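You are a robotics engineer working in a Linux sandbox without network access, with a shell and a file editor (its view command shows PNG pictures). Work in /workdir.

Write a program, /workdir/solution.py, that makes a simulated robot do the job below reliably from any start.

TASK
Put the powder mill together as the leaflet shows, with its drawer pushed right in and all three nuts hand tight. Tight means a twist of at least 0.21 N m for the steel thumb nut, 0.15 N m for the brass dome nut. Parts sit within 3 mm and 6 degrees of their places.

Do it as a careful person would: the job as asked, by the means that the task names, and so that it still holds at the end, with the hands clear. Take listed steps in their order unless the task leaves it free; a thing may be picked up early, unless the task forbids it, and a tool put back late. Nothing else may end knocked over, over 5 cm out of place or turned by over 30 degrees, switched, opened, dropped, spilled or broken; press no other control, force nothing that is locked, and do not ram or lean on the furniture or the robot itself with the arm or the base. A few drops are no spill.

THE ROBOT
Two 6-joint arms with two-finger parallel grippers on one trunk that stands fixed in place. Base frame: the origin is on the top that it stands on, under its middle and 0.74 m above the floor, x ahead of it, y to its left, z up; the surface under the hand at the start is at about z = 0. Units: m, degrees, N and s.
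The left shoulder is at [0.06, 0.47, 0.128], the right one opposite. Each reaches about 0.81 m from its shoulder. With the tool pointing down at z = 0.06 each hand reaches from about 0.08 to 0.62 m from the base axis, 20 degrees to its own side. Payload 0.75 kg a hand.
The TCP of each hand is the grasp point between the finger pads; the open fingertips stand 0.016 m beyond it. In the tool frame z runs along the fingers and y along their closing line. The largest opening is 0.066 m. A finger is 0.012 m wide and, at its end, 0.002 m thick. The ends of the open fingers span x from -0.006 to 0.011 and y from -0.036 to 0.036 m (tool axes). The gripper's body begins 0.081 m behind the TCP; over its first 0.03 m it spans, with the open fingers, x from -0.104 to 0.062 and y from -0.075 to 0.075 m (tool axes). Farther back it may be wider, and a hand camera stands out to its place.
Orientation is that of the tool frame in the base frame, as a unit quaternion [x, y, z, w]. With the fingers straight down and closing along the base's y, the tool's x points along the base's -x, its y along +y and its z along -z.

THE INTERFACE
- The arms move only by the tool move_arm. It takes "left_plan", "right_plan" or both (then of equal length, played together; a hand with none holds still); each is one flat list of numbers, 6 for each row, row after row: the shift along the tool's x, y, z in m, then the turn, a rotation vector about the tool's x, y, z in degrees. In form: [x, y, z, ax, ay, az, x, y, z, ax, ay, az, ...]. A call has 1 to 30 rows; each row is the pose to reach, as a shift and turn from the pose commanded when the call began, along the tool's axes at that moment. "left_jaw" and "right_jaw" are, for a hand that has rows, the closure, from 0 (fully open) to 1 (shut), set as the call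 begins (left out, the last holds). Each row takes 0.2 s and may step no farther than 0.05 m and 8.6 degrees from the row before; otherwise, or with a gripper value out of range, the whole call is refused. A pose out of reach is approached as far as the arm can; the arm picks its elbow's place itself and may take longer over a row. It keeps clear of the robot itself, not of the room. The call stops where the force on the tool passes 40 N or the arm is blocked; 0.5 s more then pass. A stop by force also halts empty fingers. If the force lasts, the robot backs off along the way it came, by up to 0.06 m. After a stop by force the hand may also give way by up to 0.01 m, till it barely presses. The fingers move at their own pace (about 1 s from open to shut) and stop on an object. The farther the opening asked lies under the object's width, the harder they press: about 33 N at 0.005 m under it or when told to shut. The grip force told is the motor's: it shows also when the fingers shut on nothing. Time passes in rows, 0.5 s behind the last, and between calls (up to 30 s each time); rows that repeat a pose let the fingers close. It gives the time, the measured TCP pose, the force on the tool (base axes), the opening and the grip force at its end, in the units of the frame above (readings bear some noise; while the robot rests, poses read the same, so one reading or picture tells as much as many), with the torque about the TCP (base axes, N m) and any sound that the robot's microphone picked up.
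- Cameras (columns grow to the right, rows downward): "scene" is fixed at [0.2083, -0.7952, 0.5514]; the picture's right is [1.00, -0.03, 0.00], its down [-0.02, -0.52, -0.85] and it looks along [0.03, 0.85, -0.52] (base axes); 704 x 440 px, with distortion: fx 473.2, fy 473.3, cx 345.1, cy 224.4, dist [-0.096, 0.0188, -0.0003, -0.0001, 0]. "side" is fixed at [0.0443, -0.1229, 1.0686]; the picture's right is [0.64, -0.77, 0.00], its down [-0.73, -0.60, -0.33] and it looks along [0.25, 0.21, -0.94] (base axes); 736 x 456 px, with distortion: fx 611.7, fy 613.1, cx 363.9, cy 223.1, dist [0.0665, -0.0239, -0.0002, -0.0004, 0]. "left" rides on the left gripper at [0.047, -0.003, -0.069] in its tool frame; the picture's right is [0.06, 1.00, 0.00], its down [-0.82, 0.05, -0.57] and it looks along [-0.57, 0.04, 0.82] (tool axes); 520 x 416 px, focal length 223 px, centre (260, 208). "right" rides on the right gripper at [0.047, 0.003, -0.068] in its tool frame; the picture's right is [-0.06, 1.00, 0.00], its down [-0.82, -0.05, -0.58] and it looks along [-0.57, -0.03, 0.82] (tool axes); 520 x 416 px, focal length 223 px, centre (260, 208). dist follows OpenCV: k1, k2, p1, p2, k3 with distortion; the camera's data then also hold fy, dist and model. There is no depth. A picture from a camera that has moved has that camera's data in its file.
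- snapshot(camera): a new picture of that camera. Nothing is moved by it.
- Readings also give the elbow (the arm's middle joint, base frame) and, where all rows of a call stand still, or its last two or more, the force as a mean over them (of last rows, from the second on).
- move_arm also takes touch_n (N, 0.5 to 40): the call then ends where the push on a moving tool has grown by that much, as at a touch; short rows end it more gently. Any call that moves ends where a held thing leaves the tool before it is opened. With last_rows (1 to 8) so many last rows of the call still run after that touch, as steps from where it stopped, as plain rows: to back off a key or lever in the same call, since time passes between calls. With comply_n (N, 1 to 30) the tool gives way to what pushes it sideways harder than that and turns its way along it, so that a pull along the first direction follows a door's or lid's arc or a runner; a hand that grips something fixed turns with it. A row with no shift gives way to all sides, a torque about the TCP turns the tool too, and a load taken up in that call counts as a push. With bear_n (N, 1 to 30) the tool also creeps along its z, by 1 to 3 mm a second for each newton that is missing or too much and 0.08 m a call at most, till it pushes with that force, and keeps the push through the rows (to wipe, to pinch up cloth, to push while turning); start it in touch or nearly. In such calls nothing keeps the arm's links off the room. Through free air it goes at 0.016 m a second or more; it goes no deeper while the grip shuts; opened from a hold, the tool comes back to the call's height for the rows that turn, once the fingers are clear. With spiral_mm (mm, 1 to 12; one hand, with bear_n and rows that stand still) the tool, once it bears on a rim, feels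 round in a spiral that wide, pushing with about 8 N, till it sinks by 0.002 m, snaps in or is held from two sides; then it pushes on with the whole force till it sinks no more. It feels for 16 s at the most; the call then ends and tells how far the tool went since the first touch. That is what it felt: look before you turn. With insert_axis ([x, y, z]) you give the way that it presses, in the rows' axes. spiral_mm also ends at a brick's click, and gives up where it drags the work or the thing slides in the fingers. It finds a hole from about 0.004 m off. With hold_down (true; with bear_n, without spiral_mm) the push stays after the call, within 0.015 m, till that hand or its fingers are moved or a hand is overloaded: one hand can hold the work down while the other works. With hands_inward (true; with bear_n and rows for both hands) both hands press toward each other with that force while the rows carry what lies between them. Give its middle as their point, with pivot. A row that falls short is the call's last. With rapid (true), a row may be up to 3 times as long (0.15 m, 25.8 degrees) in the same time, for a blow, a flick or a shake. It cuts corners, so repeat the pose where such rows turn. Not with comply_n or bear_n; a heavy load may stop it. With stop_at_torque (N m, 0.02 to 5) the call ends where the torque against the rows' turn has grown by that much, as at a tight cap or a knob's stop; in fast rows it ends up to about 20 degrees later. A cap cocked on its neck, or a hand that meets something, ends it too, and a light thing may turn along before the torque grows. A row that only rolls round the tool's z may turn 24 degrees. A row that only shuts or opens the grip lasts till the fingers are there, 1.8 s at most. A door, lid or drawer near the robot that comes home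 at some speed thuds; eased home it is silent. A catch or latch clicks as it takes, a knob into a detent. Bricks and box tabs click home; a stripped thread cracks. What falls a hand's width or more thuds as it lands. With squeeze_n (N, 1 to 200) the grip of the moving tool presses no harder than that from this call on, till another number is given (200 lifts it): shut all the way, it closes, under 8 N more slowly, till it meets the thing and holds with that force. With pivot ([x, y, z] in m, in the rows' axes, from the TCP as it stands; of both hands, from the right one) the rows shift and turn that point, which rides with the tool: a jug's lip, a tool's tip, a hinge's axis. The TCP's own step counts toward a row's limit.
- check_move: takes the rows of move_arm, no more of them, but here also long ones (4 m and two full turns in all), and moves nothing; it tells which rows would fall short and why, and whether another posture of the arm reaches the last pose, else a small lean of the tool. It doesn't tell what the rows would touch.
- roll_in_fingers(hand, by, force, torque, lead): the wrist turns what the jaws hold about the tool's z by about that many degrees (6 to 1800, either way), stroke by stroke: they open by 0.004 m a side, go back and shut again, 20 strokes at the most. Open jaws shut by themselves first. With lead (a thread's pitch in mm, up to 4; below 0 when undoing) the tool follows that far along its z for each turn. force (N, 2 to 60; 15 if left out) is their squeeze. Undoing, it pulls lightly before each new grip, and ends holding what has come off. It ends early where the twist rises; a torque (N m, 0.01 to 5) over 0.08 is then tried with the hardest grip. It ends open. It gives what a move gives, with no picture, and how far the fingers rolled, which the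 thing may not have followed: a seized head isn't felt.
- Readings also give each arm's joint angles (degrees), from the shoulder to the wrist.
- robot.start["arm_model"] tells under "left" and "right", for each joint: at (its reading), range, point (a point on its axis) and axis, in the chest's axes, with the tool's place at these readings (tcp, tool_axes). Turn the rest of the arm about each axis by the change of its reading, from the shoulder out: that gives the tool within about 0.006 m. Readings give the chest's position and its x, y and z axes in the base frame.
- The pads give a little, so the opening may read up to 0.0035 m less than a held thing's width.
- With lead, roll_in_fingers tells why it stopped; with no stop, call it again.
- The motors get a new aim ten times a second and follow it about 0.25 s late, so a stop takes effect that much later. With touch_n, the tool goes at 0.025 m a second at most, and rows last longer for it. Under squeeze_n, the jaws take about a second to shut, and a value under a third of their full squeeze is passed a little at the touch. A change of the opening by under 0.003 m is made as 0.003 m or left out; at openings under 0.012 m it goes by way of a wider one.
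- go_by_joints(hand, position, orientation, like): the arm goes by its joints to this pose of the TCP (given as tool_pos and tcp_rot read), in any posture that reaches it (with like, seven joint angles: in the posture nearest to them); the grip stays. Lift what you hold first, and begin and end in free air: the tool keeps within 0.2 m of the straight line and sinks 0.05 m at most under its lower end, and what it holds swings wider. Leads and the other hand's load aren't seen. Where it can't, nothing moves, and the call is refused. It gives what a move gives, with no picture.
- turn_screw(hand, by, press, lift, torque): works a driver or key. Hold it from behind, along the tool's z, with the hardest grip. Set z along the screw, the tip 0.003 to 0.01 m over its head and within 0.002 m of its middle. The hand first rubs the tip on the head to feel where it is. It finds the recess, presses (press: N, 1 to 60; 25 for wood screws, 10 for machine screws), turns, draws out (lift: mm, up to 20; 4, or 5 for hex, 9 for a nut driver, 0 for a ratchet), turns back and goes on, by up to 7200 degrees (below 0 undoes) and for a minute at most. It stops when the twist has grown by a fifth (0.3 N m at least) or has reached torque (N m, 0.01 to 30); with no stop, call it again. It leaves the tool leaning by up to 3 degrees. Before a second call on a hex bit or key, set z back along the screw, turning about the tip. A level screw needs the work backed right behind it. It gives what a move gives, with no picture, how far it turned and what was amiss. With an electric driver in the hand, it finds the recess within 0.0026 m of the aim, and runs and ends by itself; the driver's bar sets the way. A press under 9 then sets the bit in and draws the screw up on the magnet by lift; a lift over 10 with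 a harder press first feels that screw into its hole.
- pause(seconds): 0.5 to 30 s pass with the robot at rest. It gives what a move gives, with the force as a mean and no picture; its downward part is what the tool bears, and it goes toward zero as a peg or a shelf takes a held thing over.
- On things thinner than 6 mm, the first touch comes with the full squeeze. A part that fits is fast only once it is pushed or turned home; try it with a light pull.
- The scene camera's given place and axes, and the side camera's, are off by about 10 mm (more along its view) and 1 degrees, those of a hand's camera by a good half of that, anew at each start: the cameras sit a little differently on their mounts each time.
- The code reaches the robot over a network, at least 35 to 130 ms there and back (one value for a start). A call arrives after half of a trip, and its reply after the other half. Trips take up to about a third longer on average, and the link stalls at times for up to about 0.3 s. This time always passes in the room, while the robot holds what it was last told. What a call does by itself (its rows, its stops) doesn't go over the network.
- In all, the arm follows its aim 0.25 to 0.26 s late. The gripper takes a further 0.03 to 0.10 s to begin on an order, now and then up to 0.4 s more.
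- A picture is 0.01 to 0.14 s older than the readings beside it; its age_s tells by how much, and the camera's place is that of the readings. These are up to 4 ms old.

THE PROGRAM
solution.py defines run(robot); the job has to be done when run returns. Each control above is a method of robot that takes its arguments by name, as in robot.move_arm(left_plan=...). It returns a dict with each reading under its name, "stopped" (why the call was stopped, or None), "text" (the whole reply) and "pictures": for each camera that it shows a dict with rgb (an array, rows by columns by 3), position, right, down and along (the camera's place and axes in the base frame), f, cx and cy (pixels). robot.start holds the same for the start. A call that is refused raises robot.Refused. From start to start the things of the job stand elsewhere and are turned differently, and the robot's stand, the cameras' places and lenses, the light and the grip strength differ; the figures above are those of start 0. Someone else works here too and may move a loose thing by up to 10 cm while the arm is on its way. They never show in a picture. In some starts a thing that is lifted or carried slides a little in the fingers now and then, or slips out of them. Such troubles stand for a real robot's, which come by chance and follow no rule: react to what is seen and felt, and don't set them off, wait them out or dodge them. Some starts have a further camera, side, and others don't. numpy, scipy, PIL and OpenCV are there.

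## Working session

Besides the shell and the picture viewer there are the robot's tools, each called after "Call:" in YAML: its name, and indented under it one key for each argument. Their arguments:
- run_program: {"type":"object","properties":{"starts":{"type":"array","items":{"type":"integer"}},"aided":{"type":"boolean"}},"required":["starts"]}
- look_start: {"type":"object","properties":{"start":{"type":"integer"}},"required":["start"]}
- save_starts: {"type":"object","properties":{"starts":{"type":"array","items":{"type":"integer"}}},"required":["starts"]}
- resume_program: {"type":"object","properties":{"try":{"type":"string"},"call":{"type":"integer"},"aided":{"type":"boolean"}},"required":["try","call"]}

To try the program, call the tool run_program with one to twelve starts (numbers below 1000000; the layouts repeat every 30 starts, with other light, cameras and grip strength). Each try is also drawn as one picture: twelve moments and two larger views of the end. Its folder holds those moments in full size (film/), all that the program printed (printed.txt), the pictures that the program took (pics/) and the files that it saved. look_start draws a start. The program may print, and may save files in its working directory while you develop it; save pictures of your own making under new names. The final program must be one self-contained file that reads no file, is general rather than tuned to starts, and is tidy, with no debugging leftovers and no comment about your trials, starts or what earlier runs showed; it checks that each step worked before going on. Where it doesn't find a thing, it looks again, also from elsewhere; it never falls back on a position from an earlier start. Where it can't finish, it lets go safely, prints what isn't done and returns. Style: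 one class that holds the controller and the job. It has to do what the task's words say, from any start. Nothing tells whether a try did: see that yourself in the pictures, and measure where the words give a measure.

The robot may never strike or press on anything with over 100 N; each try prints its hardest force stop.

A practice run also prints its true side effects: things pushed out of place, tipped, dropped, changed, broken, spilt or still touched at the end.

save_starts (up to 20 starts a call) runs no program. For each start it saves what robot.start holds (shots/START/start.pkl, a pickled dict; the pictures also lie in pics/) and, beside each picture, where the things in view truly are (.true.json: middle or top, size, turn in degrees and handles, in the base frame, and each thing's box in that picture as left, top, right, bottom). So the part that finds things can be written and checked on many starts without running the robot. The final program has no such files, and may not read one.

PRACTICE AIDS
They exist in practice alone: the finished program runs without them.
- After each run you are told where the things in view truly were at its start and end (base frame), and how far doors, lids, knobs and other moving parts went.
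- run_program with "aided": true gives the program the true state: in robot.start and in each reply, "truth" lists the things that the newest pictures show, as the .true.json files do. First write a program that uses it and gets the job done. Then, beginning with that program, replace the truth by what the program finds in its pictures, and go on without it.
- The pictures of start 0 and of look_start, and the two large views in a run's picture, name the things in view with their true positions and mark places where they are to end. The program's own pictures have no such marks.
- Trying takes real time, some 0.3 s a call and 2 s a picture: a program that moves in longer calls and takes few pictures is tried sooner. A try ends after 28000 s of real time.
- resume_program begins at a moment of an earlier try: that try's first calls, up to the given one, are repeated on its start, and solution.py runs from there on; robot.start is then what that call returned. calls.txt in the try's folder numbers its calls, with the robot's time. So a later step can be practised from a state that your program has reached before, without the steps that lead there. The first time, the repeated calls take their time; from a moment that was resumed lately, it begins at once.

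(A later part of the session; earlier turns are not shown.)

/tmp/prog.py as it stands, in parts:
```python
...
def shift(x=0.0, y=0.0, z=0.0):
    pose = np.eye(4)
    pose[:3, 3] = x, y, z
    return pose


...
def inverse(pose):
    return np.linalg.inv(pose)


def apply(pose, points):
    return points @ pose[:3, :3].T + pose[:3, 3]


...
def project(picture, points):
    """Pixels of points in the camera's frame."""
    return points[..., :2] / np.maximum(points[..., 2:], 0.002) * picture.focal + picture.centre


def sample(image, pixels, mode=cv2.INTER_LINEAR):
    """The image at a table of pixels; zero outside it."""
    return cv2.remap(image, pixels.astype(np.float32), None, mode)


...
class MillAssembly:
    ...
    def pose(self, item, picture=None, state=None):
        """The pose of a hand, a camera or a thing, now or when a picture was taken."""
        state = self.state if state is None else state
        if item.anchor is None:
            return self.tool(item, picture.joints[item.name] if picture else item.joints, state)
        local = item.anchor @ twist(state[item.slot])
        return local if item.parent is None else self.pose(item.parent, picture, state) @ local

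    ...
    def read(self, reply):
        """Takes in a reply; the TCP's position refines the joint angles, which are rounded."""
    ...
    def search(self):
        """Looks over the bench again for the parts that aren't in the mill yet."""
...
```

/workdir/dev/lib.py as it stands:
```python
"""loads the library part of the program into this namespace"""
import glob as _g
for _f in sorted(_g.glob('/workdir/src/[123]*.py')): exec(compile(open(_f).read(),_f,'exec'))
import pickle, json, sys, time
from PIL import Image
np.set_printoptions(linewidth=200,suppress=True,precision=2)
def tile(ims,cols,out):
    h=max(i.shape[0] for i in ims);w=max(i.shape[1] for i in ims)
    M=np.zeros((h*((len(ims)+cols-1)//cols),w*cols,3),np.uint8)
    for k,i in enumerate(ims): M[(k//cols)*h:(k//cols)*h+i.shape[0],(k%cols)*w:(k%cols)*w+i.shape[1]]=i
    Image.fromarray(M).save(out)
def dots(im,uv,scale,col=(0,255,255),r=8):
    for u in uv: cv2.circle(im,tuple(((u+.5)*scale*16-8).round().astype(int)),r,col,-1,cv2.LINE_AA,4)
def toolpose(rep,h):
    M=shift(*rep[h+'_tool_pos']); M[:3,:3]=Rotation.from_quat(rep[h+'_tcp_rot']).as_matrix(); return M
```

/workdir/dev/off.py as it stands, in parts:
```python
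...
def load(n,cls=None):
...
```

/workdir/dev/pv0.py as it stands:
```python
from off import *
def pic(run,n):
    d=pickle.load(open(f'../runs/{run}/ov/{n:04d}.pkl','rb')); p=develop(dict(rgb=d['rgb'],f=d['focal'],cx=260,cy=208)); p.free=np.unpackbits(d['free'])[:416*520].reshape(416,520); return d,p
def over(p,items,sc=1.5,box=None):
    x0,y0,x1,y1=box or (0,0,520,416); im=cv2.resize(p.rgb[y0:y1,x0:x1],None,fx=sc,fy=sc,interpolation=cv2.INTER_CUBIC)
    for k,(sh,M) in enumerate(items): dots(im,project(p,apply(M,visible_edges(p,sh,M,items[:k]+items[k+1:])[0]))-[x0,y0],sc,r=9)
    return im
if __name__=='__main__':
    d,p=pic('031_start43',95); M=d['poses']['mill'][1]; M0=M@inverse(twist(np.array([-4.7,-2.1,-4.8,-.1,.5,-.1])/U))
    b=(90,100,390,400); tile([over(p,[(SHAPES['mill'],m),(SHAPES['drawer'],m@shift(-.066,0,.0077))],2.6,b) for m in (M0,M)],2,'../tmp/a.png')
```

```bash
cd /workdir; cat dev/el3.py; cat dev/t12.py; cat dev/build.py; ls runs | tail -30; cat solution.py | head -40
```

```text
from pv0 import *
import glob
R=[]
for f in sorted(glob.glob('../runs/04[123]_start*/lags.pkl'))+sorted(glob.glob('../runs/03[39]_start*/lags.pkl')):
    L=pickle.load(open(f,'rb')); calls=[l.split() for l in open(f.replace('lags.pkl','calls.txt'))]; G=np.array([0]+[int(c[0]) for c in calls if len(c)>3 and c[3]=='go_by_joints'])
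    for arm in SIDES:
        S=[]
        for r in L:
            if r['arm']==arm and r['free'] and np.shape(r['lag'])==(2,6):
                lo,hi=joint_lag(SIDES[arm],r['j1'])[:,2]
                S.append((r['n'],r['j0'][2],r['goal'][2],r['prev'][2],r['aim'][2],r['j1'][2],lo,hi,*r['lag'][:,2],G[G<r['n']].max(),np.abs(r['goal']-r['j0'])[:5].max()))
        R.append(S)
def sim(gain,clip,reset,usetrim=True,scale=False):
    out=[]
    for S in R:
        d=0; sync=0
        for n,q0,goal,prev,aim,q1,lo,hi,tl,th,g,far in S:
            if reset and g!=sync: d=0
            sync=g
            if usetrim: lo+=tl; hi+=th
            k=.2/np.sin(np.radians(max(q1,24)-11.2)/2) if scale else 1
            start=q0 if abs(goal-q0)<8 or goal==prev else goal-3*np.sign(goal-prev)
            pred=np.clip(start,aim-d*k-hi,aim-d*k-lo); e=pred-q1
            out.append((q1,e,far)); d=np.clip(d+gain(q1)*e/k,-clip,clip)
    o=np.array(out); s=''
    for a,b in((24,40),(40,55),(55,80),(80,180)):
        m=(o[:,0]>=a)&(o[:,0]<b)&(o[:,2]<8); s+=f' | {a}: rms {np.sqrt(np.mean(o[m,1]**2)):.2f} p99 {np.percentile(abs(o[m,1]),99):.2f}'
    return s
print('now      ',sim(lambda q:0,0,0))
for scale in(0,1):
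  for g in(.3,.6,1):
    for reset in(0,1): print(g,'r',reset,'s',scale,sim(lambda q:g,2.5,reset,True,scale))
for g in(.3,.6,1): print(g,'notrim',sim(lambda q:g,2.5,0,False,True))
TRUE={v:k for k,v in NAMES.items()}
class Full(Dev):
    done=0
    def steps(s): return [(t,s.logged(t,f)) for t,f in super().steps()[s.done:UNTIL]]
    def logged(s,t,f):
        def g():
            try: f()
            except (Mishap,s.robot.Refused) as m: print(f'!! #{s.robot.n} {t}: {m}'); raise
        return g
    def tr(s,name):
        """true pose of a part in the true mill frame"""
        T=[truepose(t) if abs(t['tilt'])<60 else None for t in s.robot.truth or [] if t['name']==TRUE.get(kind_of(name))]
        if not hasattr(s,'M'):
            for t in s.robot.truth or []:
                if t['name']=='burr spindle' and t['foot_top_z'][0]<.01: s.M=shift(*t['centre'][:2])@turn('z',t['yaw']+90)@shift(-.04,-.275)
        if not T or not hasattr(s,'M') or name not in s.things: return '-'
        e=inverse(s.pose(s.things['mill']))@s.pose(s.things[name]); L=[t for t in s.robot.truth if t['name']==TRUE[kind_of(name)]]
        t=min(L,key=lambda t:np.linalg.norm((inverse(s.M)@truepose(t))[:3,3]-e[:3,3])); P=inverse(s.M)@truepose(t)
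        return f'true {np.round(P[:3,3]*1000,1)} y{heading(P):.0f} t{t["tilt"]} est {np.round(e[:3,3]*1000,1)} y{heading(e):.0f} t{tilt(e):.1f}'
    def attempt(s,title,step):
        print('=====',title,'#',s.robot.n,flush=True); r=super().attempt(title,step)
        if r and title!='let go':
            s.done+=1; s.flush(); s.checkpoint(f'{s.done:02d}')
        return r
    def look(s,arm):
        p=super().look(arm); s.tr('spindle'); return p
    def take(s,part,g):
        print(f' take {part.name} {g.arm.name} pinch {g.hold.point*1000} cost {g.cost:.1f}+{g.take:.1f}+{g.put:.1f}'); super().take(part,g); print('  taken w',g.arm.width,s.tr(part.name))
    def check_load(s,arm,*a):
        try: super().check_load(arm,*a)
        finally:
            if arm.load: print('     load',s.tr(arm.load.name),'w',arm.width)
    def press(s,arm,*a,**k):
        r=super().press(arm,*a,**k); print(f'  press left {r*1000:.1f} F',s.robot.last[arm.name+'_force'],'off',np.round(s.offset(arm.load,a[0])*U,1)); return r
    def confirm(s,arm,part,seat):
        try: super().confirm(arm,part,seat)
        finally: print('  CONFIRM',part.name,s.tr(part.name))
    def twist_felt(s,arm,reply):
        r=super().twist_felt(arm,reply); print(f'    twist {r:.2f} wound {s.wound(arm):.0f} w {arm.width} tcp',np.round(apply(inverse(s.pose(s.things["mill"])),s.pose(arm)[:3,3])*1000,1)); return r
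    def draw_up(s,arm,nut,idle):
        r=super().draw_up(arm,nut,idle); print(f'  DRAWN {np.round(r,2)} idle {idle:.2f}'); return r
    def grip_nut(s,arm,name,*a):
        super().grip_nut(arm,name,*a); print('   regrip w',arm.width,s.tr(name))
    def locate(s,names,pics):
        r=super().locate(names,pics); print(' located',*[f'{n}{np.round(s.pose(s.things[n])[:2,3]*1000)}' for n in names if n not in r],'missing',r); return r
    def settle(s,arm,goal,*a,**k):
        n=s.robot.n; super().settle(arm,goal,*a,**k); p=a[1] if len(a)>1 else k.get('point',np.zeros(3))
        print(f'    settle {s.robot.n-n} err',np.round((apply(s.pose(arm),p)-apply(goal,p))*1000,1),'rot %.1f elbow %.0f'%(np.linalg.norm(untwist(inverse(goal)@s.pose(arm))[3:]),arm.joints[2]))
    def crank_direction(s,arm):
        r=super().crank_direction(arm); print(f'  CRANK {r:.1f}',s.tr('crank')); return r
    lags=[]
    def drive(s,arm,path,width=None,free=True):
        j0=arm.joints; super().drive(arm,path,width,free); s.lags.append(dict(n=s.robot.n,arm=arm.name,j0=j0,goal=path[-1],prev=path[-2] if len(path)>1 else j0,aim=arm.aim,j1=arm.joints,free=free,load=arm.load and arm.load.name,lag=arm.trim))
    def checkpoint(s,tag):
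        super().checkpoint(tag); pickle.dump(s.lags,open('lags.pkl','wb'))
    def let_go(s,arm):
        print('  let go',arm.load.name,'w',arm.width); return super().let_go(arm)
def run(robot): guarded(Full(robot),Full.run)
import glob,sys
src=''.join(open(f).read() for f in sorted(glob.glob('/workdir/src/[1-9]*.py')))
if len(sys.argv)>1 and sys.argv[1]!='final':
    src+='\n'+open('/workdir/dev/harness.py').read()+'\n'+open('/workdir/dev/'+sys.argv[1]+'.py').read()
    for a in sys.argv[2:]: src+='\n'+a+'\n'
compile(src,'solution.py','exec'); open('/workdir/solution.py','w').write(src); print(len(src.splitlines()),'lines')
043_start155
043_start156
043_start157
043_start158
043_start160
043_start162
044_start119
045_start108
045_start117
045_start157
045_start160
045_start57
045_start73
046_start1012
046_start1013
046_start1014
046_start1015
046_start1016
046_start1017
046_start1018
046_start1019
046_start1020
046_start1021
046_start1022
046_start1023
047_start1017
048_start1017
049_start1017
050_start1017
051_start1017
def run(robot):
    r=robot.start
    s=robot.snapshot(camera='left'); robot.snapshot(camera='right')
    print(r['left_tool_pos'],r['left_joint angles'],r['left_force'],r['left_gripper_width'],[(t['centre'],t['foot_top_z'],t['yaw'],t['tilt']) for t in s.get('truth') or [] if t['name']=='brass dome nut'])
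```

```bash
cd /workdir; cat runs/046_start1017/printed.txt; sed -n '640,700p' runs/046_start1017/calls.txt | cut -c1-200; grep -n "dome nut\|'spindle'\|'thumb nut'" src/20_shapes.py
```

```text
tighten the dome nut: the fingers missed the dome nut
tighten the dome nut: the fingers missed the dome nut
tighten the dome nut: the fingers missed the dome nut
tighten the dome nut: the fingers missed the dome nut
tighten the dome nut: the fingers missed the dome nut
tighten the dome nut: the fingers missed the dome nut
tighten the dome nut: the fingers missed the dome nut
tighten the dome nut: the fingers missed the dome nut
tighten the dome nut: the fingers missed the dome nut
Not done: tighten the dome nut; turn the crank to its place; clear the hands
640 822.5 s snapshot
641 825.0 s move_arm
642 825.7 s move_arm
643 825.8 s snapshot
644 827.4 s move_arm
645 828.4 s move_arm
646 829.4 s move_arm
647 830.6 s move_arm
648 831.4 s move_arm
649 836.2 s move_arm
650 837.0 s move_arm
651 837.7 s move_arm
652 841.1 s move_arm
653 841.2 s snapshot
654 842.2 s move_arm
655 843.4 s move_arm
656 844.2 s move_arm
657 845.0 s move_arm
658 849.8 s move_arm
659 850.6 s move_arm
660 854.0 s move_arm
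661 854.0 s snapshot
662 854.9 s move_arm
663 855.8 s move_arm
664 856.7 s move_arm
665 857.5 s go_by_joints
666 858.3 s go_by_joints
667 859.2 s move_arm
668 860.7 s move_arm
669 861.5 s move_arm
670 862.9 s move_arm
671 867.7 s move_arm
672 868.8 s move_arm
673 868.9 s snapshot
674 870.0 s move_arm
675 870.9 s move_arm
676 871.0 s snapshot
677 871.2 s snapshot
678 876.3 s move_arm
679 876.4 s snapshot
680 878.8 s move_arm
681 879.5 s move_arm
682 879.6 s snapshot
683 882.0 s move_arm
684 882.7 s move_arm
685 883.5 s move_arm
686 884.2 s go_by_joints
687 885.0 s go_by_joints
688 886.0 s move_arm
689 887.4 s move_arm
690 888.6 s move_arm
691 890.0 s move_arm
692 894.9 s move_arm
693 895.6 s move_arm
694 897.0 s move_arm
695 897.1 s snapshot
696 898.2 s move_arm
697 899.1 s move_arm
698 899.1 s snapshot
699 899.4 s snapshot
700 904.5 s move_arm
147:    'spindle': shape(
154:    'thumb nut': shape(lathe((0, 5.3, 5.2), (4.2, 13.8, 4.3), (14, 13.8, 4.3))),
160:    'dome nut': shape(
```

```bash
cd /workdir; sed -n 105,203p src/20_shapes.py; cat dev/harness.py; cat dev/pc.py; cat dev/t19.py; cat dev/t18.py
```

```text
        hit = enter < leave
        if hit.any() and (solid.kind == 'lathe' or solid.taper < 1):
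            along = np.linspace(enter[hit], leave[hit], 30)
            x, y, z = (start[hit] + along[..., None] * ray[hit]).T
            if solid.kind == 'lathe':
                radius, heights = np.hypot(x, y), solid.rows[:, 0] + 1e-7 * np.arange(len(solid.rows))
                outer, bore = (np.interp(z, heights, solid.rows[:, k]) for k in (1, 2))
                inside = (radius < outer - skin) & ((radius > bore + skin) | (bore <= 0))
            else:
                scale = np.interp(x, (solid.low[0], solid.high[0]), (1, solid.taper))
                inside = np.abs(y) < scale * solid.high[1] - skin
            hit[hit] = inside.any(1)
        result |= hit
    return result


POST = 52
ALONG_X = turn('y', 90)
SHAPES = {
    'trunk': shape(
        lathe((0, 50, 0), (35, 50, 0), (35, 32, 0), (90, 32, 0)),
        lathe((0, 22, 0), (450, 22, 0), at=shift(-0.01, 0, 0.09) @ turn('y', -17)),
        *(lathe((0, 90, 0), (15, 90, 0), (15, 60, 0), (180, 60, 0), at=shift(*shoulder(side)[:2]))
          for side in SIDES.values())),
    'mill': shape(
        block((-105, 60), (-70, 70), (0, 7.7)),
        block((-54, 55), (-64, 64), (43, 61.8)),
        lathe((61.8, 31, 23.5), (70, 31, 23.5)),
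        hole(4.1, 0, 0, 61.8), hole(2.7, 12.5, 0, 61.8), hole(2.7, -12.5, 0, 61.8),
        *(piece for s in (1, -1) for piece in (
            block((-52, 52), sorted((32 * s, 60.5 * s)), (7.7, 43)),
            lathe((61.8, 6, 0), (130, 6, 0), (130, 3.9, 0), (156.5, 3.9, 0),
                  at=shift(y=s * POST * MM)),
            line((-12.3, 70 * s, 2), (-12.3, 92.3 * s, 2), (12.3, 92.3 * s, 2), (12.3, 70 * s, 2))))),
    'stand': shape(block((-20, 20), (-20, 20), (0, 20))),
    'leaflet': shape(block((0, 1), (-210, 210), (0, 305), at=shift(x=-0.093) @ turn('y', 30))),
    'drawer': shape(
        block((-43.6, 43.6), (-27.7, 27.7), (0, 33)),
        loop((-40.5, -24.5, 33), (40.5, -24.5, 33), (40.5, 24.5, 33), (-40.5, 24.5, 33)),
        lathe((-62.7, 5.6, 0), (-60.1, 8.6, 0), (-53.2, 8.6, 0), (-50.3, 3.8, 0), (-43.6, 3.8, 0),
              at=shift(z=19 * MM) @ ALONG_X)),
    'ring burr': shape(lathe((0, 23, 13.2), (22, 22.4, 17.9))),
    'spindle': shape(
        lathe((0, 3.7, 0), (13, 3.7, 0), (13, 11.7, 0), (35, 7.1, 0), (35, 6, 0), (110, 6, 0),
              (110, 5, 0), (127.4, 5, 0), (127.4, 3, 0), (141, 3, 0))),
    'hopper': shape(lathe((0, 27, 23.7), (14, 27, 23.7), (36, 43, 39.8), (54, 43, 39.8))),
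    'bridge bar': shape(
        block((-67, 67), (-11, 11), (0, 12)),
        hole(6.7, 0, 0, 12), hole(4.5, POST, 0, 12), hole(4.5, -POST, 0, 12)),
    'thumb nut': shape(lathe((0, 5.3, 5.2), (4.2, 13.8, 4.3), (14, 13.8, 4.3))),
    'collar': shape(lathe((0, 12, 6.2), (18, 12, 6.2))),
    'crank': shape(
        block((-11.3, 82.8), (-13, 13), (0, 10), taper=0.62),
        lathe((10, 11.1, 4.9), (18, 11.1, 4.9)),
        lathe((10, 7.1, 0), (20, 10.7, 0), (37.4, 11.1, 0), (44, 7, 0), at=shift(x=75.3 * MM))),
    'dome nut': shape(
        lathe((0, 12.5, 0), (12, 12.5, 0), (12, 9.8, 0), (16.2, 8.9, 0), (19.7, 6.3, 0),
              (21.4, 3.4, 0), (22, 0, 0))),
}
GRIPPER_BODY = np.array(list(itertools.product((-104, 62), (-75, 75), (-135, -76)))) * MM
DOORWAY = block((-185, -105), (-58, 58), (0, 1)).skin[0]


def finger_edges(width):
    """The clearest edges of both fingers at this opening, in the tool's frame."""
    edges = [((-2.05, 0.25, 13), (-17.4, 4.44, -30)), ((9.16, 3.07, 13), (16.8, 19.5, -25)),
             ((1.42, 2.15, -5), (-7.56, 4.6, -30)), ((-0.5, -0.1, 15.1), (6, -0.05, 15.3))]
    return shape(*(line(*[(x, s * (y + width / 2 / MM), z) for x, y, z in edge])
                   for edge in edges for s in (1, -1)))


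def finger_hull(width, side, heights, count=2):
    """Points on the wedge that encloses a finger, at these distances from its tip."""
    points = []
    for up in heights:
        across = np.linspace(-2 - 0.37 * up, 9 + 0.22 * up, count)
        outward = np.linspace(0, 2.2 + 0.43 * up, count)
        points += [(x, side * (y + width / 2 / MM), FINGERTIP / MM - up)
                   for x in across for y in outward if x in across[[0, -1]] or y in outward[[0, -1]]]
    return np.array(points) * MM


def finger_points(width):
    heights = [0, 3, 6, 10, 14, 19, 25, 32, 40, 50, 60, 72, 85]
    return np.vstack([finger_hull(width, side, heights, 5) for side in (1, -1)])


@functools.lru_cache(maxsize=64)
def gripper_points(width):
    """Points on the fingers, the gripper's body and the wrist, in the tool's frame."""
    parts = [finger_points(width)]
    for x, y, levels in (((-106, 66), (-77, 77), (-76, -95, -115, -135)),
                         ((-60, 60), (-60, 60), (-160, -185, -210, -235))):
        grid = np.stack(np.meshgrid(np.linspace(*x, 19), np.linspace(*y, 17), levels), -1).reshape(-1, 3)
        outer = np.isin(grid[:, 0], x) | np.isin(grid[:, 1], y) | (grid[:, 2] == -76)
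        parts.append(grid[outer] * MM)
    camera = itertools.product((32, 42, 52, 62), (-15, -5, 5, 15), (-56,))
    return np.vstack([*parts, np.array(list(camera)) * MM])

import pickle, os, time, traceback
from PIL import Image
np.set_printoptions(linewidth=200,suppress=True,precision=2)
U=np.array([1000,1000,1000,1,1,1.])
RESUME=None; VERBOSE=1; OVERLAY=True; MAXCALLS=1100; UNTIL=99; import sys
_develop=develop
def develop(shot): p=_develop(shot); p.rgb=shot['rgb']; return p
class Spy:
    def __init__(s,robot,n=0): s.r=robot; s.n=n; s.start=robot.start; s.Refused=robot.Refused; s.truth=robot.start.get('truth'); s.last=robot.start; s.wall={}; s.seen={}
    def __getattr__(s,k):
        f=getattr(s.r,k)
        def call(**a):
            s.n+=1
            if s.n>MAXCALLS: raise SystemExit('too many calls')
            t0=time.time(); rep=f(**a); w=s.wall.setdefault(k,[0,0]); w[0]+=1; w[1]+=time.time()-t0
            if rep.get('truth'): s.truth=rep['truth']
            if 't' in rep: s.last=rep
            extra={x:v for x,v in rep.items() if not x.startswith(('left_','right_','chest','stopped in','stops so far')) and x not in('text','pictures','truth','t','taken') and 'allow a turn' not in x and v is not None}
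            if extra: print(f'  #{s.n} {k}',str(extra)[:200])
            return rep
        return call
NAMES={'powder drawer':'drawer','ring burr':'ring burr','burr spindle':'spindle','brass hopper':'hopper','green bridge bar':'bridge bar','cream spacer collar':'collar','red crank':'crank','steel thumb nut':'thumb nut','brass dome nut':'dome nut'}
def truepose(t):
    k=NAMES[t['name']]; x,y=t['centre'][:2]; z=t['foot_top_z'][0]; yaw=t['yaw']
    if k=='drawer': return shift(x,y,z)@turn('z',yaw+90)@shift(x=.0087)
    if k=='crank': return shift(x,y,z)@turn('z',yaw)@shift(x=-.0367)
    return shift(x,y,z)@turn('z',yaw)
class Dev(MillAssembly):
    def __init__(s,robot):
        if RESUME:
            d=pickle.load(open(RESUME,'rb')); n=d.pop('n'); s.__dict__.update(d); s.robot=Spy(robot,n)
            for t in s.things.values():
                if t.kind in SHAPES: t.shape=SHAPES[t.kind]
        else: super().__init__(Spy(robot))
        s.pic=None
    def checkpoint(s,tag):
        d={k:v for k,v in s.__dict__.items() if k not in('robot','pic')}; d['n']=s.robot.n
        sh={n:t.shape for n,t in s.things.items()}
        for t in s.things.values():
            if t.kind in SHAPES: t.shape=None
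        pickle.dump(d,open(f'ck_{tag}.pkl','wb'))
        for n,t in s.things.items(): t.shape=sh[n]
        print(f'== checkpoint {tag} call {s.robot.n} t={s.robot.last["t"]}',flush=True)
    def fit(s,thing,picture,moved):
        r=super().fit(thing,picture,moved); s.fits.append(r.agreement); return r
    fits=[]
    def find(s,thing,picture,*a,**k):
        p0=inverse(s.pose(picture.arm.camera,picture))@s.pose(thing,picture); s.fits=[]
        r=super().find(thing,picture,*a,**k)
        d=untwist(inverse(p0)@inverse(s.pose(picture.arm.camera,picture))@s.pose(thing,picture))*U
        if max(s.fits)>-1 and (thing.name!='mill' or not r or np.abs(d).max()>2):
            print(f'  #{getattr(picture,"n",s.robot.n)} fit {thing.name} {r} a={np.round(s.fits,2)} d={np.round(d,1)}')
        return r
    def look(s,arm):
        s.flush(); s.pic=super().look(arm); s.pic.n=s.robot.n; return s.pic
    def send(s,*a,**k):
        s.flush(); return super().send(*a,**k)
    def flush(s):
        p,s.pic=s.pic,None
        if p is None or not OVERLAY: return
        C=inverse(s.pose(p.arm.camera,p)); sc=[(t.shape,C@s.pose(t,p)) for t in s.things.values()]
        os.makedirs('ov',exist_ok=True)
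        E=[project(p,apply(M,visible_edges(p,sh,M,sc[:k]+sc[k+1:])[0])) for k,(sh,M) in enumerate(sc)]
        pickle.dump(dict(rgb=p.rgb,free=np.packbits(p.free),focal=p.focal,edges=np.vstack([np.empty((0,2))]+E),poses={n:(t.kind,M) for (n,t),(_,M) in zip(s.things.items(),sc)},cam=inverse(C),tool=s.pose(p.arm,p),joints=p.joints[p.arm.name],arm=p.arm.name,width=p.width,truth=s.robot.truth),open(f'ov/{p.n:04d}.pkl','wb'))
    def report(s):
        for a in s.arms: print(a.name,'base',s.state[a.slot[:6]]*U,'off',s.state[a.slot[6:12]],'eye',s.state[a.camera.slot]*U,'trim',a.trim)
    def truth(s,kind):
        for t in s.robot.truth or []:
            if NAMES.get(t["name"])==kind and (kind!="thumb nut" or t["centre"][2]>.012):
                m=inverse(s.pose(s.things['mill'])) if 'mill' in s.things else np.eye(4)
                print('  truth',kind,'mill frame',np.round(apply(m,np.array(t['centre']))*1000,1),'z',t['foot_top_z'],'yaw',round(t['yaw']-heading(inverse(m)),1),'tilt',t['tilt'])
def guarded(d,f):
    out=sys.stdout; sys.stdout=open('log.txt','w',buffering=1); t0=time.time(); c0=time.process_time()
    try: f(d)
    except (Exception,SystemExit): traceback.print_exc(file=sys.stdout); print('!! crashed',traceback.format_exc().splitlines()[-1])
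    pickle.dump(getattr(d,'lags',[]),open('lags.pkl','wb'))
    d.flush(); print('!! calls',d.robot.n,'steps',getattr(d,'done',0),f'wall {time.time()-t0:.0f} cpu {time.process_time()-c0:.0f}',{k:(v[0],round(v[1])) for k,v in d.robot.wall.items()})
    sys.stdout.close(); sys.stdout=out
    print(*[l[3:130] for l in open('log.txt').read().splitlines() if l.startswith('!!')][-7:],sep='\n')
"""pc.py run scale cols x0,y0,x1,y1 n... : the nearest saved pictures at or before these calls"""
import sys,os,cv2,numpy as np
from lib import tile
run=sys.argv[1]; sc=float(sys.argv[2]); x0,y0,x1,y1=map(int,sys.argv[4].split(',')); D=f'/workdir/runs/{run}/pics/'
F=sorted((int(f.split('_')[0]),f) for f in os.listdir(D) if f.endswith('.png')); ims=[]
for n in sys.argv[5:]:
    f=[f for k,f in F if k<=int(n)][-1]; im=cv2.resize(cv2.imread(D+f)[y0:y1,x0:x1,::-1],None,fx=sc,fy=sc,interpolation=cv2.INTER_CUBIC); cv2.putText(im,f,(5,20),0,.6,(255,255,0),2); ims.append(im)
tile(ims,int(sys.argv[3]),'/workdir/tmp/a.png')
TRUE={v:k for k,v in NAMES.items()}
class Full(Dev):
    done=0
    def steps(s): return [(t,s.logged(t,f)) for t,f in super().steps()[s.done:UNTIL]]
    def logged(s,t,f):
        def g():
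            try: f()
            except (Mishap,s.robot.Refused) as m: print(f'!! #{s.robot.n} {t}: {m}'); raise
        return g
    def tr(s,name):
        """true pose of a part in the true mill frame"""
        T=[truepose(t) if abs(t['tilt'])<60 else None for t in s.robot.truth or [] if t['name']==TRUE.get(kind_of(name))]
        if not hasattr(s,'M'):
            for t in s.robot.truth or []:
                if t['name']=='burr spindle' and t['foot_top_z'][0]<.01: s.M=shift(*t['centre'][:2])@turn('z',t['yaw']+90)@shift(-.04,-.275)
        if not T or not hasattr(s,'M') or name not in s.things: return '-'
        e=inverse(s.pose(s.things['mill']))@s.pose(s.things[name]); L=[t for t in s.robot.truth if t['name']==TRUE[kind_of(name)]]
        t=min(L,key=lambda t:np.linalg.norm((inverse(s.M)@truepose(t))[:3,3]-e[:3,3])); P=inverse(s.M)@truepose(t)
        return f'true {np.round(P[:3,3]*1000,1)} y{heading(P):.0f} t{t["tilt"]} est {np.round(e[:3,3]*1000,1)} y{heading(e):.0f} t{tilt(e):.1f}'
    def attempt(s,title,step):
        print('=====',title,'#',s.robot.n,flush=True); r=super().attempt(title,step)
        if r and title!='let go':
            s.done+=1; s.flush(); s.checkpoint(f'{s.done:02d}')
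        return r
    def look(s,arm):
        p=super().look(arm); s.tr('spindle'); return p
    def take(s,part,g):
        print(f' take {part.name} {g.arm.name} pinch {g.hold.point*1000} cost {g.cost:.1f}+{g.take:.1f}+{g.put:.1f}'); super().take(part,g); print('  taken w',g.arm.width,s.tr(part.name))
    def check_load(s,arm,*a):
        try: super().check_load(arm,*a)
        finally:
            if arm.load: print('     load',s.tr(arm.load.name),'w',arm.width)
    def press(s,arm,*a,**k):
        r=super().press(arm,*a,**k); print(f'  press left {r*1000:.1f} F',s.robot.last[arm.name+'_force'],'off',np.round(s.offset(arm.load,a[0])*U,1)); return r
    def confirm(s,arm,part,seat):
        try: super().confirm(arm,part,seat)
        finally: print('  CONFIRM',part.name,s.tr(part.name))
    def twist_felt(s,arm,reply):
        r=super().twist_felt(arm,reply); print(f'    twist {r:.2f} wound {s.wound(arm):.0f} w {arm.width} tcp',np.round(apply(inverse(s.pose(s.things["mill"])),s.pose(arm)[:3,3])*1000,1)); return r
    def draw_up(s,arm,nut,idle):
        r=super().draw_up(arm,nut,idle); print(f'  DRAWN {np.round(r,2)} idle {idle:.2f}'); return r
    def grip_nut(s,arm,name,*a):
        super().grip_nut(arm,name,*a); print('   regrip w',arm.width,s.tr(name))
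    def locate(s,names,pics):
        r=super().locate(names,pics); print(' located',*[f'{n}{np.round(s.pose(s.things[n])[:2,3]*1000)}' for n in names if n not in r],'missing',r); return r
    def settle(s,arm,goal,*a,**k):
        n=s.robot.n; super().settle(arm,goal,*a,**k); p=a[1] if len(a)>1 else k.get('point',np.zeros(3))
        print(f'    settle {s.robot.n-n} err',np.round((apply(s.pose(arm),p)-apply(goal,p))*1000,1),'rot %.1f elbow %.0f'%(np.linalg.norm(untwist(inverse(goal)@s.pose(arm))[3:]),arm.joints[2]))
    def crank_direction(s,arm):
        r=super().crank_direction(arm); print(f'  CRANK {r:.1f}',s.tr('crank')); return r
    lags=[]
    def drive(s,arm,path,width=None,free=True):
        j0=arm.joints; super().drive(arm,path,width,free); s.lags.append(dict(n=s.robot.n,arm=arm.name,j0=j0,goal=path[-1],prev=path[-2] if len(path)>1 else j0,aim=arm.aim,j1=arm.joints,free=free,load=arm.load and arm.load.name,lag=arm.trim))
    def checkpoint(s,tag):
        super().checkpoint(tag); pickle.dump(s.lags,open('lags.pkl','wb'))
    def let_go(s,arm):
        print('  let go',arm.load.name,'w',arm.width); return super().let_go(arm)
def run(robot): guarded(Full(robot),Full.run)

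class After(Full):
    """resumes right after a slip"""
    def __init__(s,robot):
        super().__init__(robot); s.read(robot.start); s.sought=SOUGHT; s.first=True
        for a in s.arms: a.aim=a.joints
    def put_in(s,name):
        if s.first: s.first=False; raise Mishap('slipped (resumed)')
        return super().put_in(name)
    def look(s,arm):
        p=super().look(arm)
        for t in s.robot.truth or []:
            if t['name']==TRUE[kind_of(SOUGHT)] and s.robot.seen.get(0)!=(t['centre'],t['tilt']): s.robot.seen[0]=t['centre'],t['tilt']; print('      TRUE',t['centre'],t['yaw'],t['tilt'])
        return p
def run(robot): guarded(After(robot),After.run)
TRUE={v:k for k,v in NAMES.items()}
class Full(Dev):
    done=0
    def steps(s): return [(t,s.logged(t,f)) for t,f in super().steps()[s.done:UNTIL]]
    def logged(s,t,f):
        def g():
            try: f()
            except (Mishap,s.robot.Refused) as m: print(f'!! #{s.robot.n} {t}: {m}'); raise
        return g
    def tr(s,name):
        """true pose of a part in the true mill frame"""
        T=[truepose(t) if abs(t['tilt'])<60 else None for t in s.robot.truth or [] if t['name']==TRUE.get(kind_of(name))]
        if not hasattr(s,'M'):
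            for t in s.robot.truth or []:
                if t['name']=='burr spindle' and t['foot_top_z'][0]<.01: s.M=shift(*t['centre'][:2])@turn('z',t['yaw']+90)@shift(-.04,-.275)
        if not T or not hasattr(s,'M') or name not in s.things: return '-'
        e=inverse(s.pose(s.things['mill']))@s.pose(s.things[name]); L=[t for t in s.robot.truth if t['name']==TRUE[kind_of(name)]]
        t=min(L,key=lambda t:np.linalg.norm((inverse(s.M)@truepose(t))[:3,3]-e[:3,3])); P=inverse(s.M)@truepose(t)
        return f'true {np.round(P[:3,3]*1000,1)} y{heading(P):.0f} t{t["tilt"]} est {np.round(e[:3,3]*1000,1)} y{heading(e):.0f} t{tilt(e):.1f}'
    def attempt(s,title,step):
        print('=====',title,'#',s.robot.n,flush=True); r=super().attempt(title,step)
        if r and title!='let go':
            s.done+=1; s.flush(); s.checkpoint(f'{s.done:02d}')
        return r
    def look(s,arm):
        p=super().look(arm); s.tr('spindle'); return p
    def take(s,part,g):
        print(f' take {part.name} {g.arm.name} pinch {g.hold.point*1000} cost {g.cost:.1f}+{g.take:.1f}+{g.put:.1f}'); super().take(part,g); print('  taken w',g.arm.width,s.tr(part.name))
    def check_load(s,arm,*a):
        try: super().check_load(arm,*a)
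        finally:
            if arm.load: print('     load',s.tr(arm.load.name),'w',arm.width)
    def press(s,arm,*a,**k):
        r=super().press(arm,*a,**k); print(f'  press left {r*1000:.1f} F',s.robot.last[arm.name+'_force'],'off',np.round(s.offset(arm.load,a[0])*U,1)); return r
    def confirm(s,arm,part,seat):
        try: super().confirm(arm,part,seat)
        finally: print('  CONFIRM',part.name,s.tr(part.name))
    def twist_felt(s,arm,reply):
        r=super().twist_felt(arm,reply); print(f'    twist {r:.2f} wound {s.wound(arm):.0f} w {arm.width} tcp',np.round(apply(inverse(s.pose(s.things["mill"])),s.pose(arm)[:3,3])*1000,1)); return r
    def draw_up(s,arm,nut,idle):
        r=super().draw_up(arm,nut,idle); print(f'  DRAWN {np.round(r,2)} idle {idle:.2f}'); return r
    def grip_nut(s,arm,name,*a):
        super().grip_nut(arm,name,*a); print('   regrip w',arm.width,s.tr(name))
    def locate(s,names,pics):
        r=super().locate(names,pics); print(' located',*[f'{n}{np.round(s.pose(s.things[n])[:2,3]*1000)}' for n in names if n not in r],'missing',r); return r
    def settle(s,arm,goal,*a,**k):
        n=s.robot.n; super().settle(arm,goal,*a,**k); p=a[1] if len(a)>1 else k.get('point',np.zeros(3))
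        print(f'    settle {s.robot.n-n} err',np.round((apply(s.pose(arm),p)-apply(goal,p))*1000,1),'rot %.1f elbow %.0f'%(np.linalg.norm(untwist(inverse(goal)@s.pose(arm))[3:]),arm.joints[2]))
    def crank_direction(s,arm):
        r=super().crank_direction(arm); print(f'  CRANK {r:.1f}',s.tr('crank')); return r
    lags=[]
    def drive(s,arm,path,width=None,free=True):
        j0=arm.joints; super().drive(arm,path,width,free); s.lags.append(dict(n=s.robot.n,arm=arm.name,j0=j0,goal=path[-1],prev=path[-2] if len(path)>1 else j0,aim=arm.aim,j1=arm.joints,free=free,load=arm.load and arm.load.name,lag=arm.trim))
    def checkpoint(s,tag):
        super().checkpoint(tag); pickle.dump(s.lags,open('lags.pkl','wb'))
    def let_go(s,arm):
        print('  let go',arm.load.name,'w',arm.width); return super().let_go(arm)
def run(robot): guarded(Full(robot),Full.run)
NDROP=4; SKIP=('tighten','turn the crank'); POOL=['spindle',*LOOSE_PARTS]
class Drop(Full):
    armed=None
    def __init__(s,robot):
        super().__init__(robot)
        if not RESUME:
            r=np.random.default_rng(int(abs(sum(robot.start['left_tool_pos']))*1e4)+int(robot.start['pictures']['left']['rgb'].sum()))
            s.drops={str(n):int(r.integers(3,16)) for n in r.permutation(POOL)[:NDROP]}; print('!! drops',s.drops)
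    def steps(s): return [(t,(lambda:None) if t.startswith(SKIP) else f) for t,f in super().steps()]
    def bring(s,arm,*a):
        s.armed=s.drops.pop(arm.load.name,None); return super().bring(arm,*a)
    def send(s,arm,aims,width=None):
        if s.armed and arm.load:
            row,s.armed=s.armed,None; aims=subdivide(arm.side,[arm.aim,*aims],.048,8.3)[1:]
            super().send(arm,aims[:max(1,min(row,len(aims)-4))]); print('  DROP',arm.load.name,np.round(s.pose(arm.load)[:3,3]*1000))
            load,arm.load=arm.load,None
            super().send(arm,[arm.aim]*2,min(.066,arm.hold.width+.025)); arm.load=load
            super().send(arm,[arm.aim]*2,0); print('!! drop failed')
        return super().send(arm,aims,width)
    def search(s):
        super().search()
        if s.sought: p=s.pose(s.things[s.sought]); print('  FOUND',s.sought,np.round(apply(p,s.things[s.sought].shape.skin.mean(0))*1000),'tilt %.0f'%tilt(p),'TRUE',s.robot.seen.get(TRUE[kind_of(s.sought)]))
        s.checkpoint(f'{s.done:02d}m{s.mishaps}')
    def look(s,arm):
        p=super().look(arm); d={}
        for t in s.robot.truth or []: d.setdefault(t['name'],[]).append((t['centre'],t['yaw'],t['tilt']))
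        s.robot.seen.update(d); return p
def run(robot): guarded(Drop(robot),Drop.run)
```

```bash
cd /workdir/dev; python pc.py 046_start1017 1 3 0,0,520,416 643 653 661 673 676 698
```

```text
(no output)
```

View /workdir/tmp/a.png

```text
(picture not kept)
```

```bash
cd /workdir/runs; python - <<'E'
import glob,re,collections,numpy as np
D=collections.defaultdict(list)
for f in glob.glob('04[123]_start*/log.txt')+glob.glob('039_start*/log.txt'):
    L=open(f).read().splitlines(); title=''
    for i,l in enumerate(L):
        if l.startswith('====='): title=l.split('#')[0][6:].strip().rstrip(' 12')
        if 'CONFIRM' in l:
            for k in range(i-1,i-4,-1):
                m=re.search(r'fit (.*) (True|False) a=\[(.*?)\] d=\[(.*)\]',L[k])
                if m and m[1]!='mill':
                    D[title].append((max(map(float,m[3].split())),f[:-8])); break
for k,v in D.items():
    a=np.sort([x[0] for x in v]); print(k,len(a),a[:8],np.median(a))
E
```

```text
push the drawer in 46 [0.38 0.44 0.46 0.48 0.49 0.49 0.5  0.5 ] 0.54
put in the ring burr 46 [0.76 0.81 0.81 0.82 0.83 0.83 0.84 0.85] 0.88
put in the spindle 46 [0.35 0.39 0.43 0.45 0.47 0.47 0.48 0.48] 0.56
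put in the hopper 46 [0.84 0.85 0.87 0.87 0.87 0.88 0.88 0.89] 0.91
put in the bridge bar 45 [0.65 0.66 0.67 0.68 0.68 0.68 0.68 0.69] 0.72
put in the thumb nut 89 [0.51 0.58 0.61 0.61 0.62 0.62 0.62 0.66] 0.76
tighten the thumb nut 88 [0.54 0.54 0.54 0.54 0.54 0.54 0.55 0.55] 0.66
put in the collar 44 [0.67 0.69 0.7  0.71 0.72 0.72 0.72 0.73] 0.77
put in the crank 44 [0.49 0.54 0.55 0.55 0.56 0.56 0.57 0.57] 0.645
put in the dome nut 44 [0.5  0.51 0.54 0.55 0.55 0.57 0.57 0.58] 0.67
tighten the dome nut 43 [0.46 0.49 0.51 0.52 0.53 0.54 0.56 0.56] 0.63
```

```bash
cd /workdir/dev; ls ../runs/046_start1017/pics/*.png | sed 's/.*\///' | sort -n | tail -42 | tr '\n' ' '; python pc.py 046_start1017 1 3 0,0,520,416 712 722 735 738 760 785
```

```text
691_left.png 702_left.png 710_left.png 722_left.png 725_left.png 727_left.png 729_right.png 732_left.png 745_left.png 748_left.png 749_left.png 751_right.png 754_left.png 768_left.png 771_left.png 772_left.png 774_right.png 777_left.png 791_left.png 794_left.png 795_left.png 797_right.png 800_left.png 815_left.png 816_left.png 818_right.png 822_left.png 834_left.png 837_left.png 838_left.png 840_right.png 844_left.png 857_left.png 860_left.png 861_left.png 863_right.png 866_left.png 879_left.png 882_left.png 883_left.png 886_right.png 889_left.png 
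```

View /workdir/tmp/a.png

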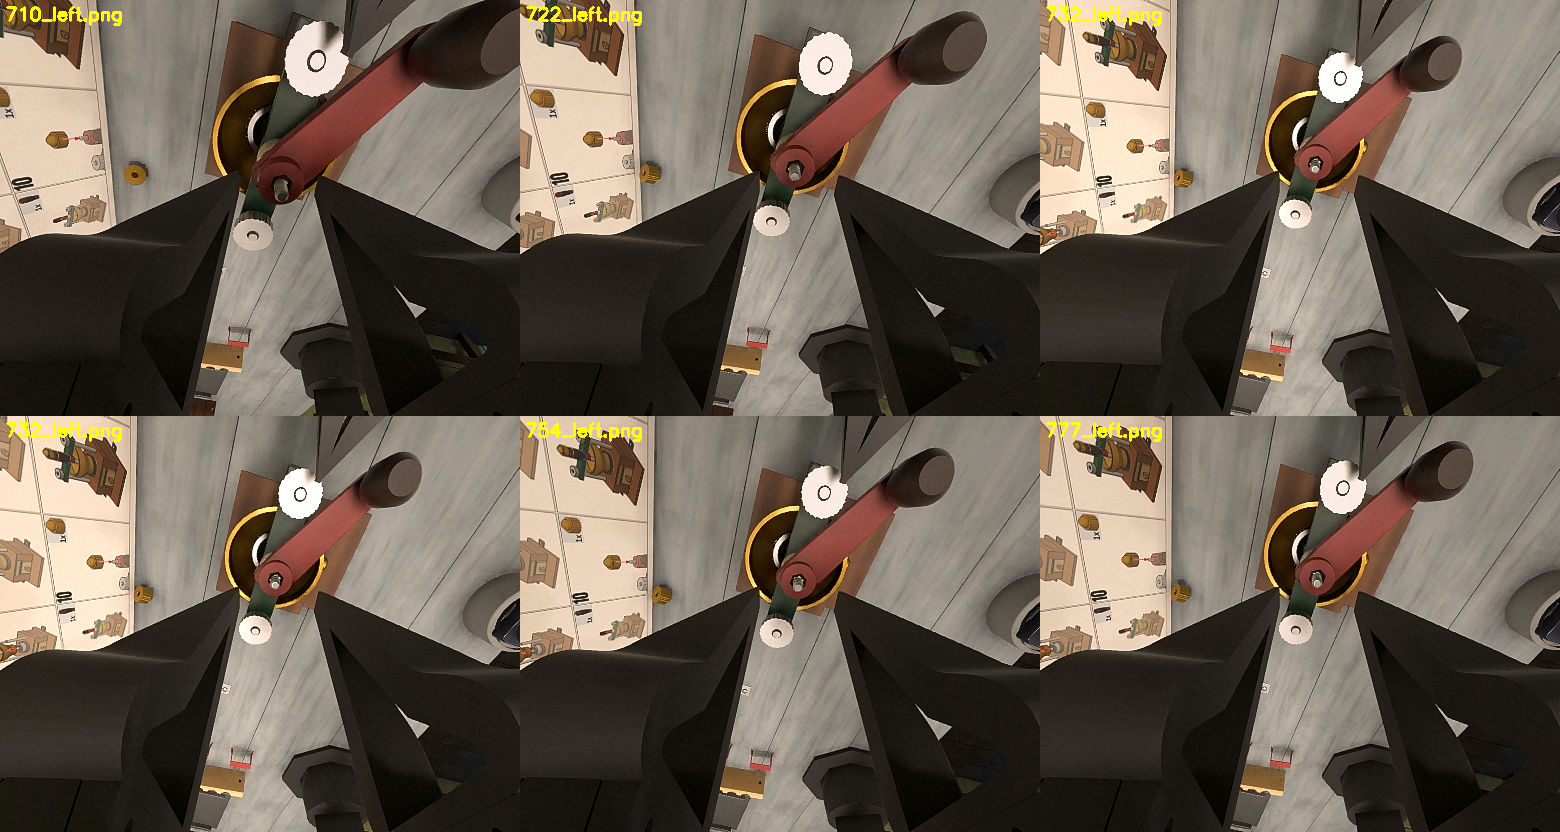

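```bash
cd /workdir/dev; cat pv0.py; cat > col1.py <<'E'
from pv0 import *
import glob
from multiprocessing import Pool
def one(d):
    out=[]
    F=sorted(glob.glob(d+'/ov/*.pkl'))[-70:]
    for f in F:
        o=pickle.load(open(f,'rb')); P=o['poses']
        if 'dome nut' not in P: continue
        light=cv2.GaussianBlur(o['rgb'].astype(np.float32)**2,(0,0),.6); pic=Record(focal=o['focal'],centre=np.array([259.5,207.5]))
        free=np.unpackbits(o['free']).reshape(416,520)
        M=P['mill'][1]; D=P['dome nut'][1]; C=inverse(M)@P['crank'][1]; Dm=inverse(M)@D
        def val(pose):
            pts=apply(pose,SHAPES['dome nut'].skin)
            px=project(pic,pts)
            if pts[:,2].min()<.03 or pose[2,3]>.2 or sample(free,px[None]).mean()<.9: return None
            t=np.log(np.sqrt(sample(light,px[None])[0])+8)@TO_TINT
            return [*np.median(t,0)[1:],np.median(t[:,2]-t[:,1]),np.mean(t[:,2]-t[:,1])]
        v=val(D)
        if v: out.append((1 if np.hypot(*Dm[:2,3])<.005 else 2,*v,f))
        if np.hypot(*C[:2,3])<.003 and abs(C[2,3]-.16)<.002 and np.hypot(*Dm[:2,3])>.05:
            v=val(M@shift(z=.183))
            if v: out.append((0,*v,f))
    return out
R=sum(Pool(6).map(one,glob.glob('../runs/04[123]_start*')+glob.glob('../runs/03[39]_start*')),[])
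for k in(0,1,2):
    A=np.array([r[1:5] for r in R if r[0]==k]); print(k,len(A)); print(np.percentile(A,[0,1,10,50,90,99,100],axis=0).T.round(2))
print(sorted([(round(r[4],2),r[0],r[5]) for r in R if r[0]])[:8])
E
python col1.py
```

```text
from off import *
def pic(run,n):
    d=pickle.load(open(f'../runs/{run}/ov/{n:04d}.pkl','rb')); p=develop(dict(rgb=d['rgb'],f=d['focal'],cx=260,cy=208)); p.free=np.unpackbits(d['free'])[:416*520].reshape(416,520); return d,p
def over(p,items,sc=1.5,box=None):
    x0,y0,x1,y1=box or (0,0,520,416); im=cv2.resize(p.rgb[y0:y1,x0:x1],None,fx=sc,fy=sc,interpolation=cv2.INTER_CUBIC)
    for k,(sh,M) in enumerate(items): dots(im,project(p,apply(M,visible_edges(p,sh,M,items[:k]+items[k+1:])[0]))-[x0,y0],sc,r=9)
    return im
if __name__=='__main__':
    d,p=pic('031_start43',95); M=d['poses']['mill'][1]; M0=M@inverse(twist(np.array([-4.7,-2.1,-4.8,-.1,.5,-.1])/U))
    b=(90,100,390,400); tile([over(p,[(SHAPES['mill'],m),(SHAPES['drawer'],m@shift(-.066,0,.0077))],2.6,b) for m in (M0,M)],2,'../tmp/a.png')
0 57
[[-0.11 -0.1  -0.05  0.32  0.72  0.81  0.81]
 [-0.03 -0.02  0.03  0.11  0.18  0.25  0.26]
 [-0.61 -0.6  -0.57  0.05  0.1   0.13  0.14]
 [-0.37 -0.37 -0.33 -0.04  0.03  0.09  0.11]]
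1 948
[[-0.02  0.15  0.21  0.26  0.29  0.36  0.71]
 [ 0.11  0.16  0.87  0.96  1.05  1.14  1.19]
 [-0.43  0.11  0.62  0.7   0.78  0.84  0.86]
 [-0.24  0.07  0.57  0.63  0.7   0.76  0.8 ]]
2 180
[[ 0.13  0.14  0.17  0.22  0.28  0.7   0.71]
 [ 0.21  0.26  0.8   0.87  0.98  1.07  1.08]
 [-0.43 -0.41  0.59  0.66  0.74  0.85  0.86]
 [-0.25 -0.24  0.56  0.62  0.69  0.79  0.84]]
[(np.float32(-0.25), 2, '../runs/041_start94/ov/0890.pkl'), (np.float32(-0.24), 1, '../runs/041_start94/ov/0887.pkl'), (np.float32(-0.24), 2, '../runs/041_start94/ov/0800.pkl'), (np.float32(-0.24), 2, '../runs/041_start94/ov/0845.pkl'), (np.float32(-0.23), 2, '../runs/041_start94/ov/0842.pkl'), (np.float32(-0.22), 1, '../runs/041_start94/ov/0933.pkl'), (np.float32(-0.18), 2, '../runs/041_start94/ov/0936.pkl'), (np.float32(-0.15), 2, '../runs/041_start94/ov/0798.pkl')]
```

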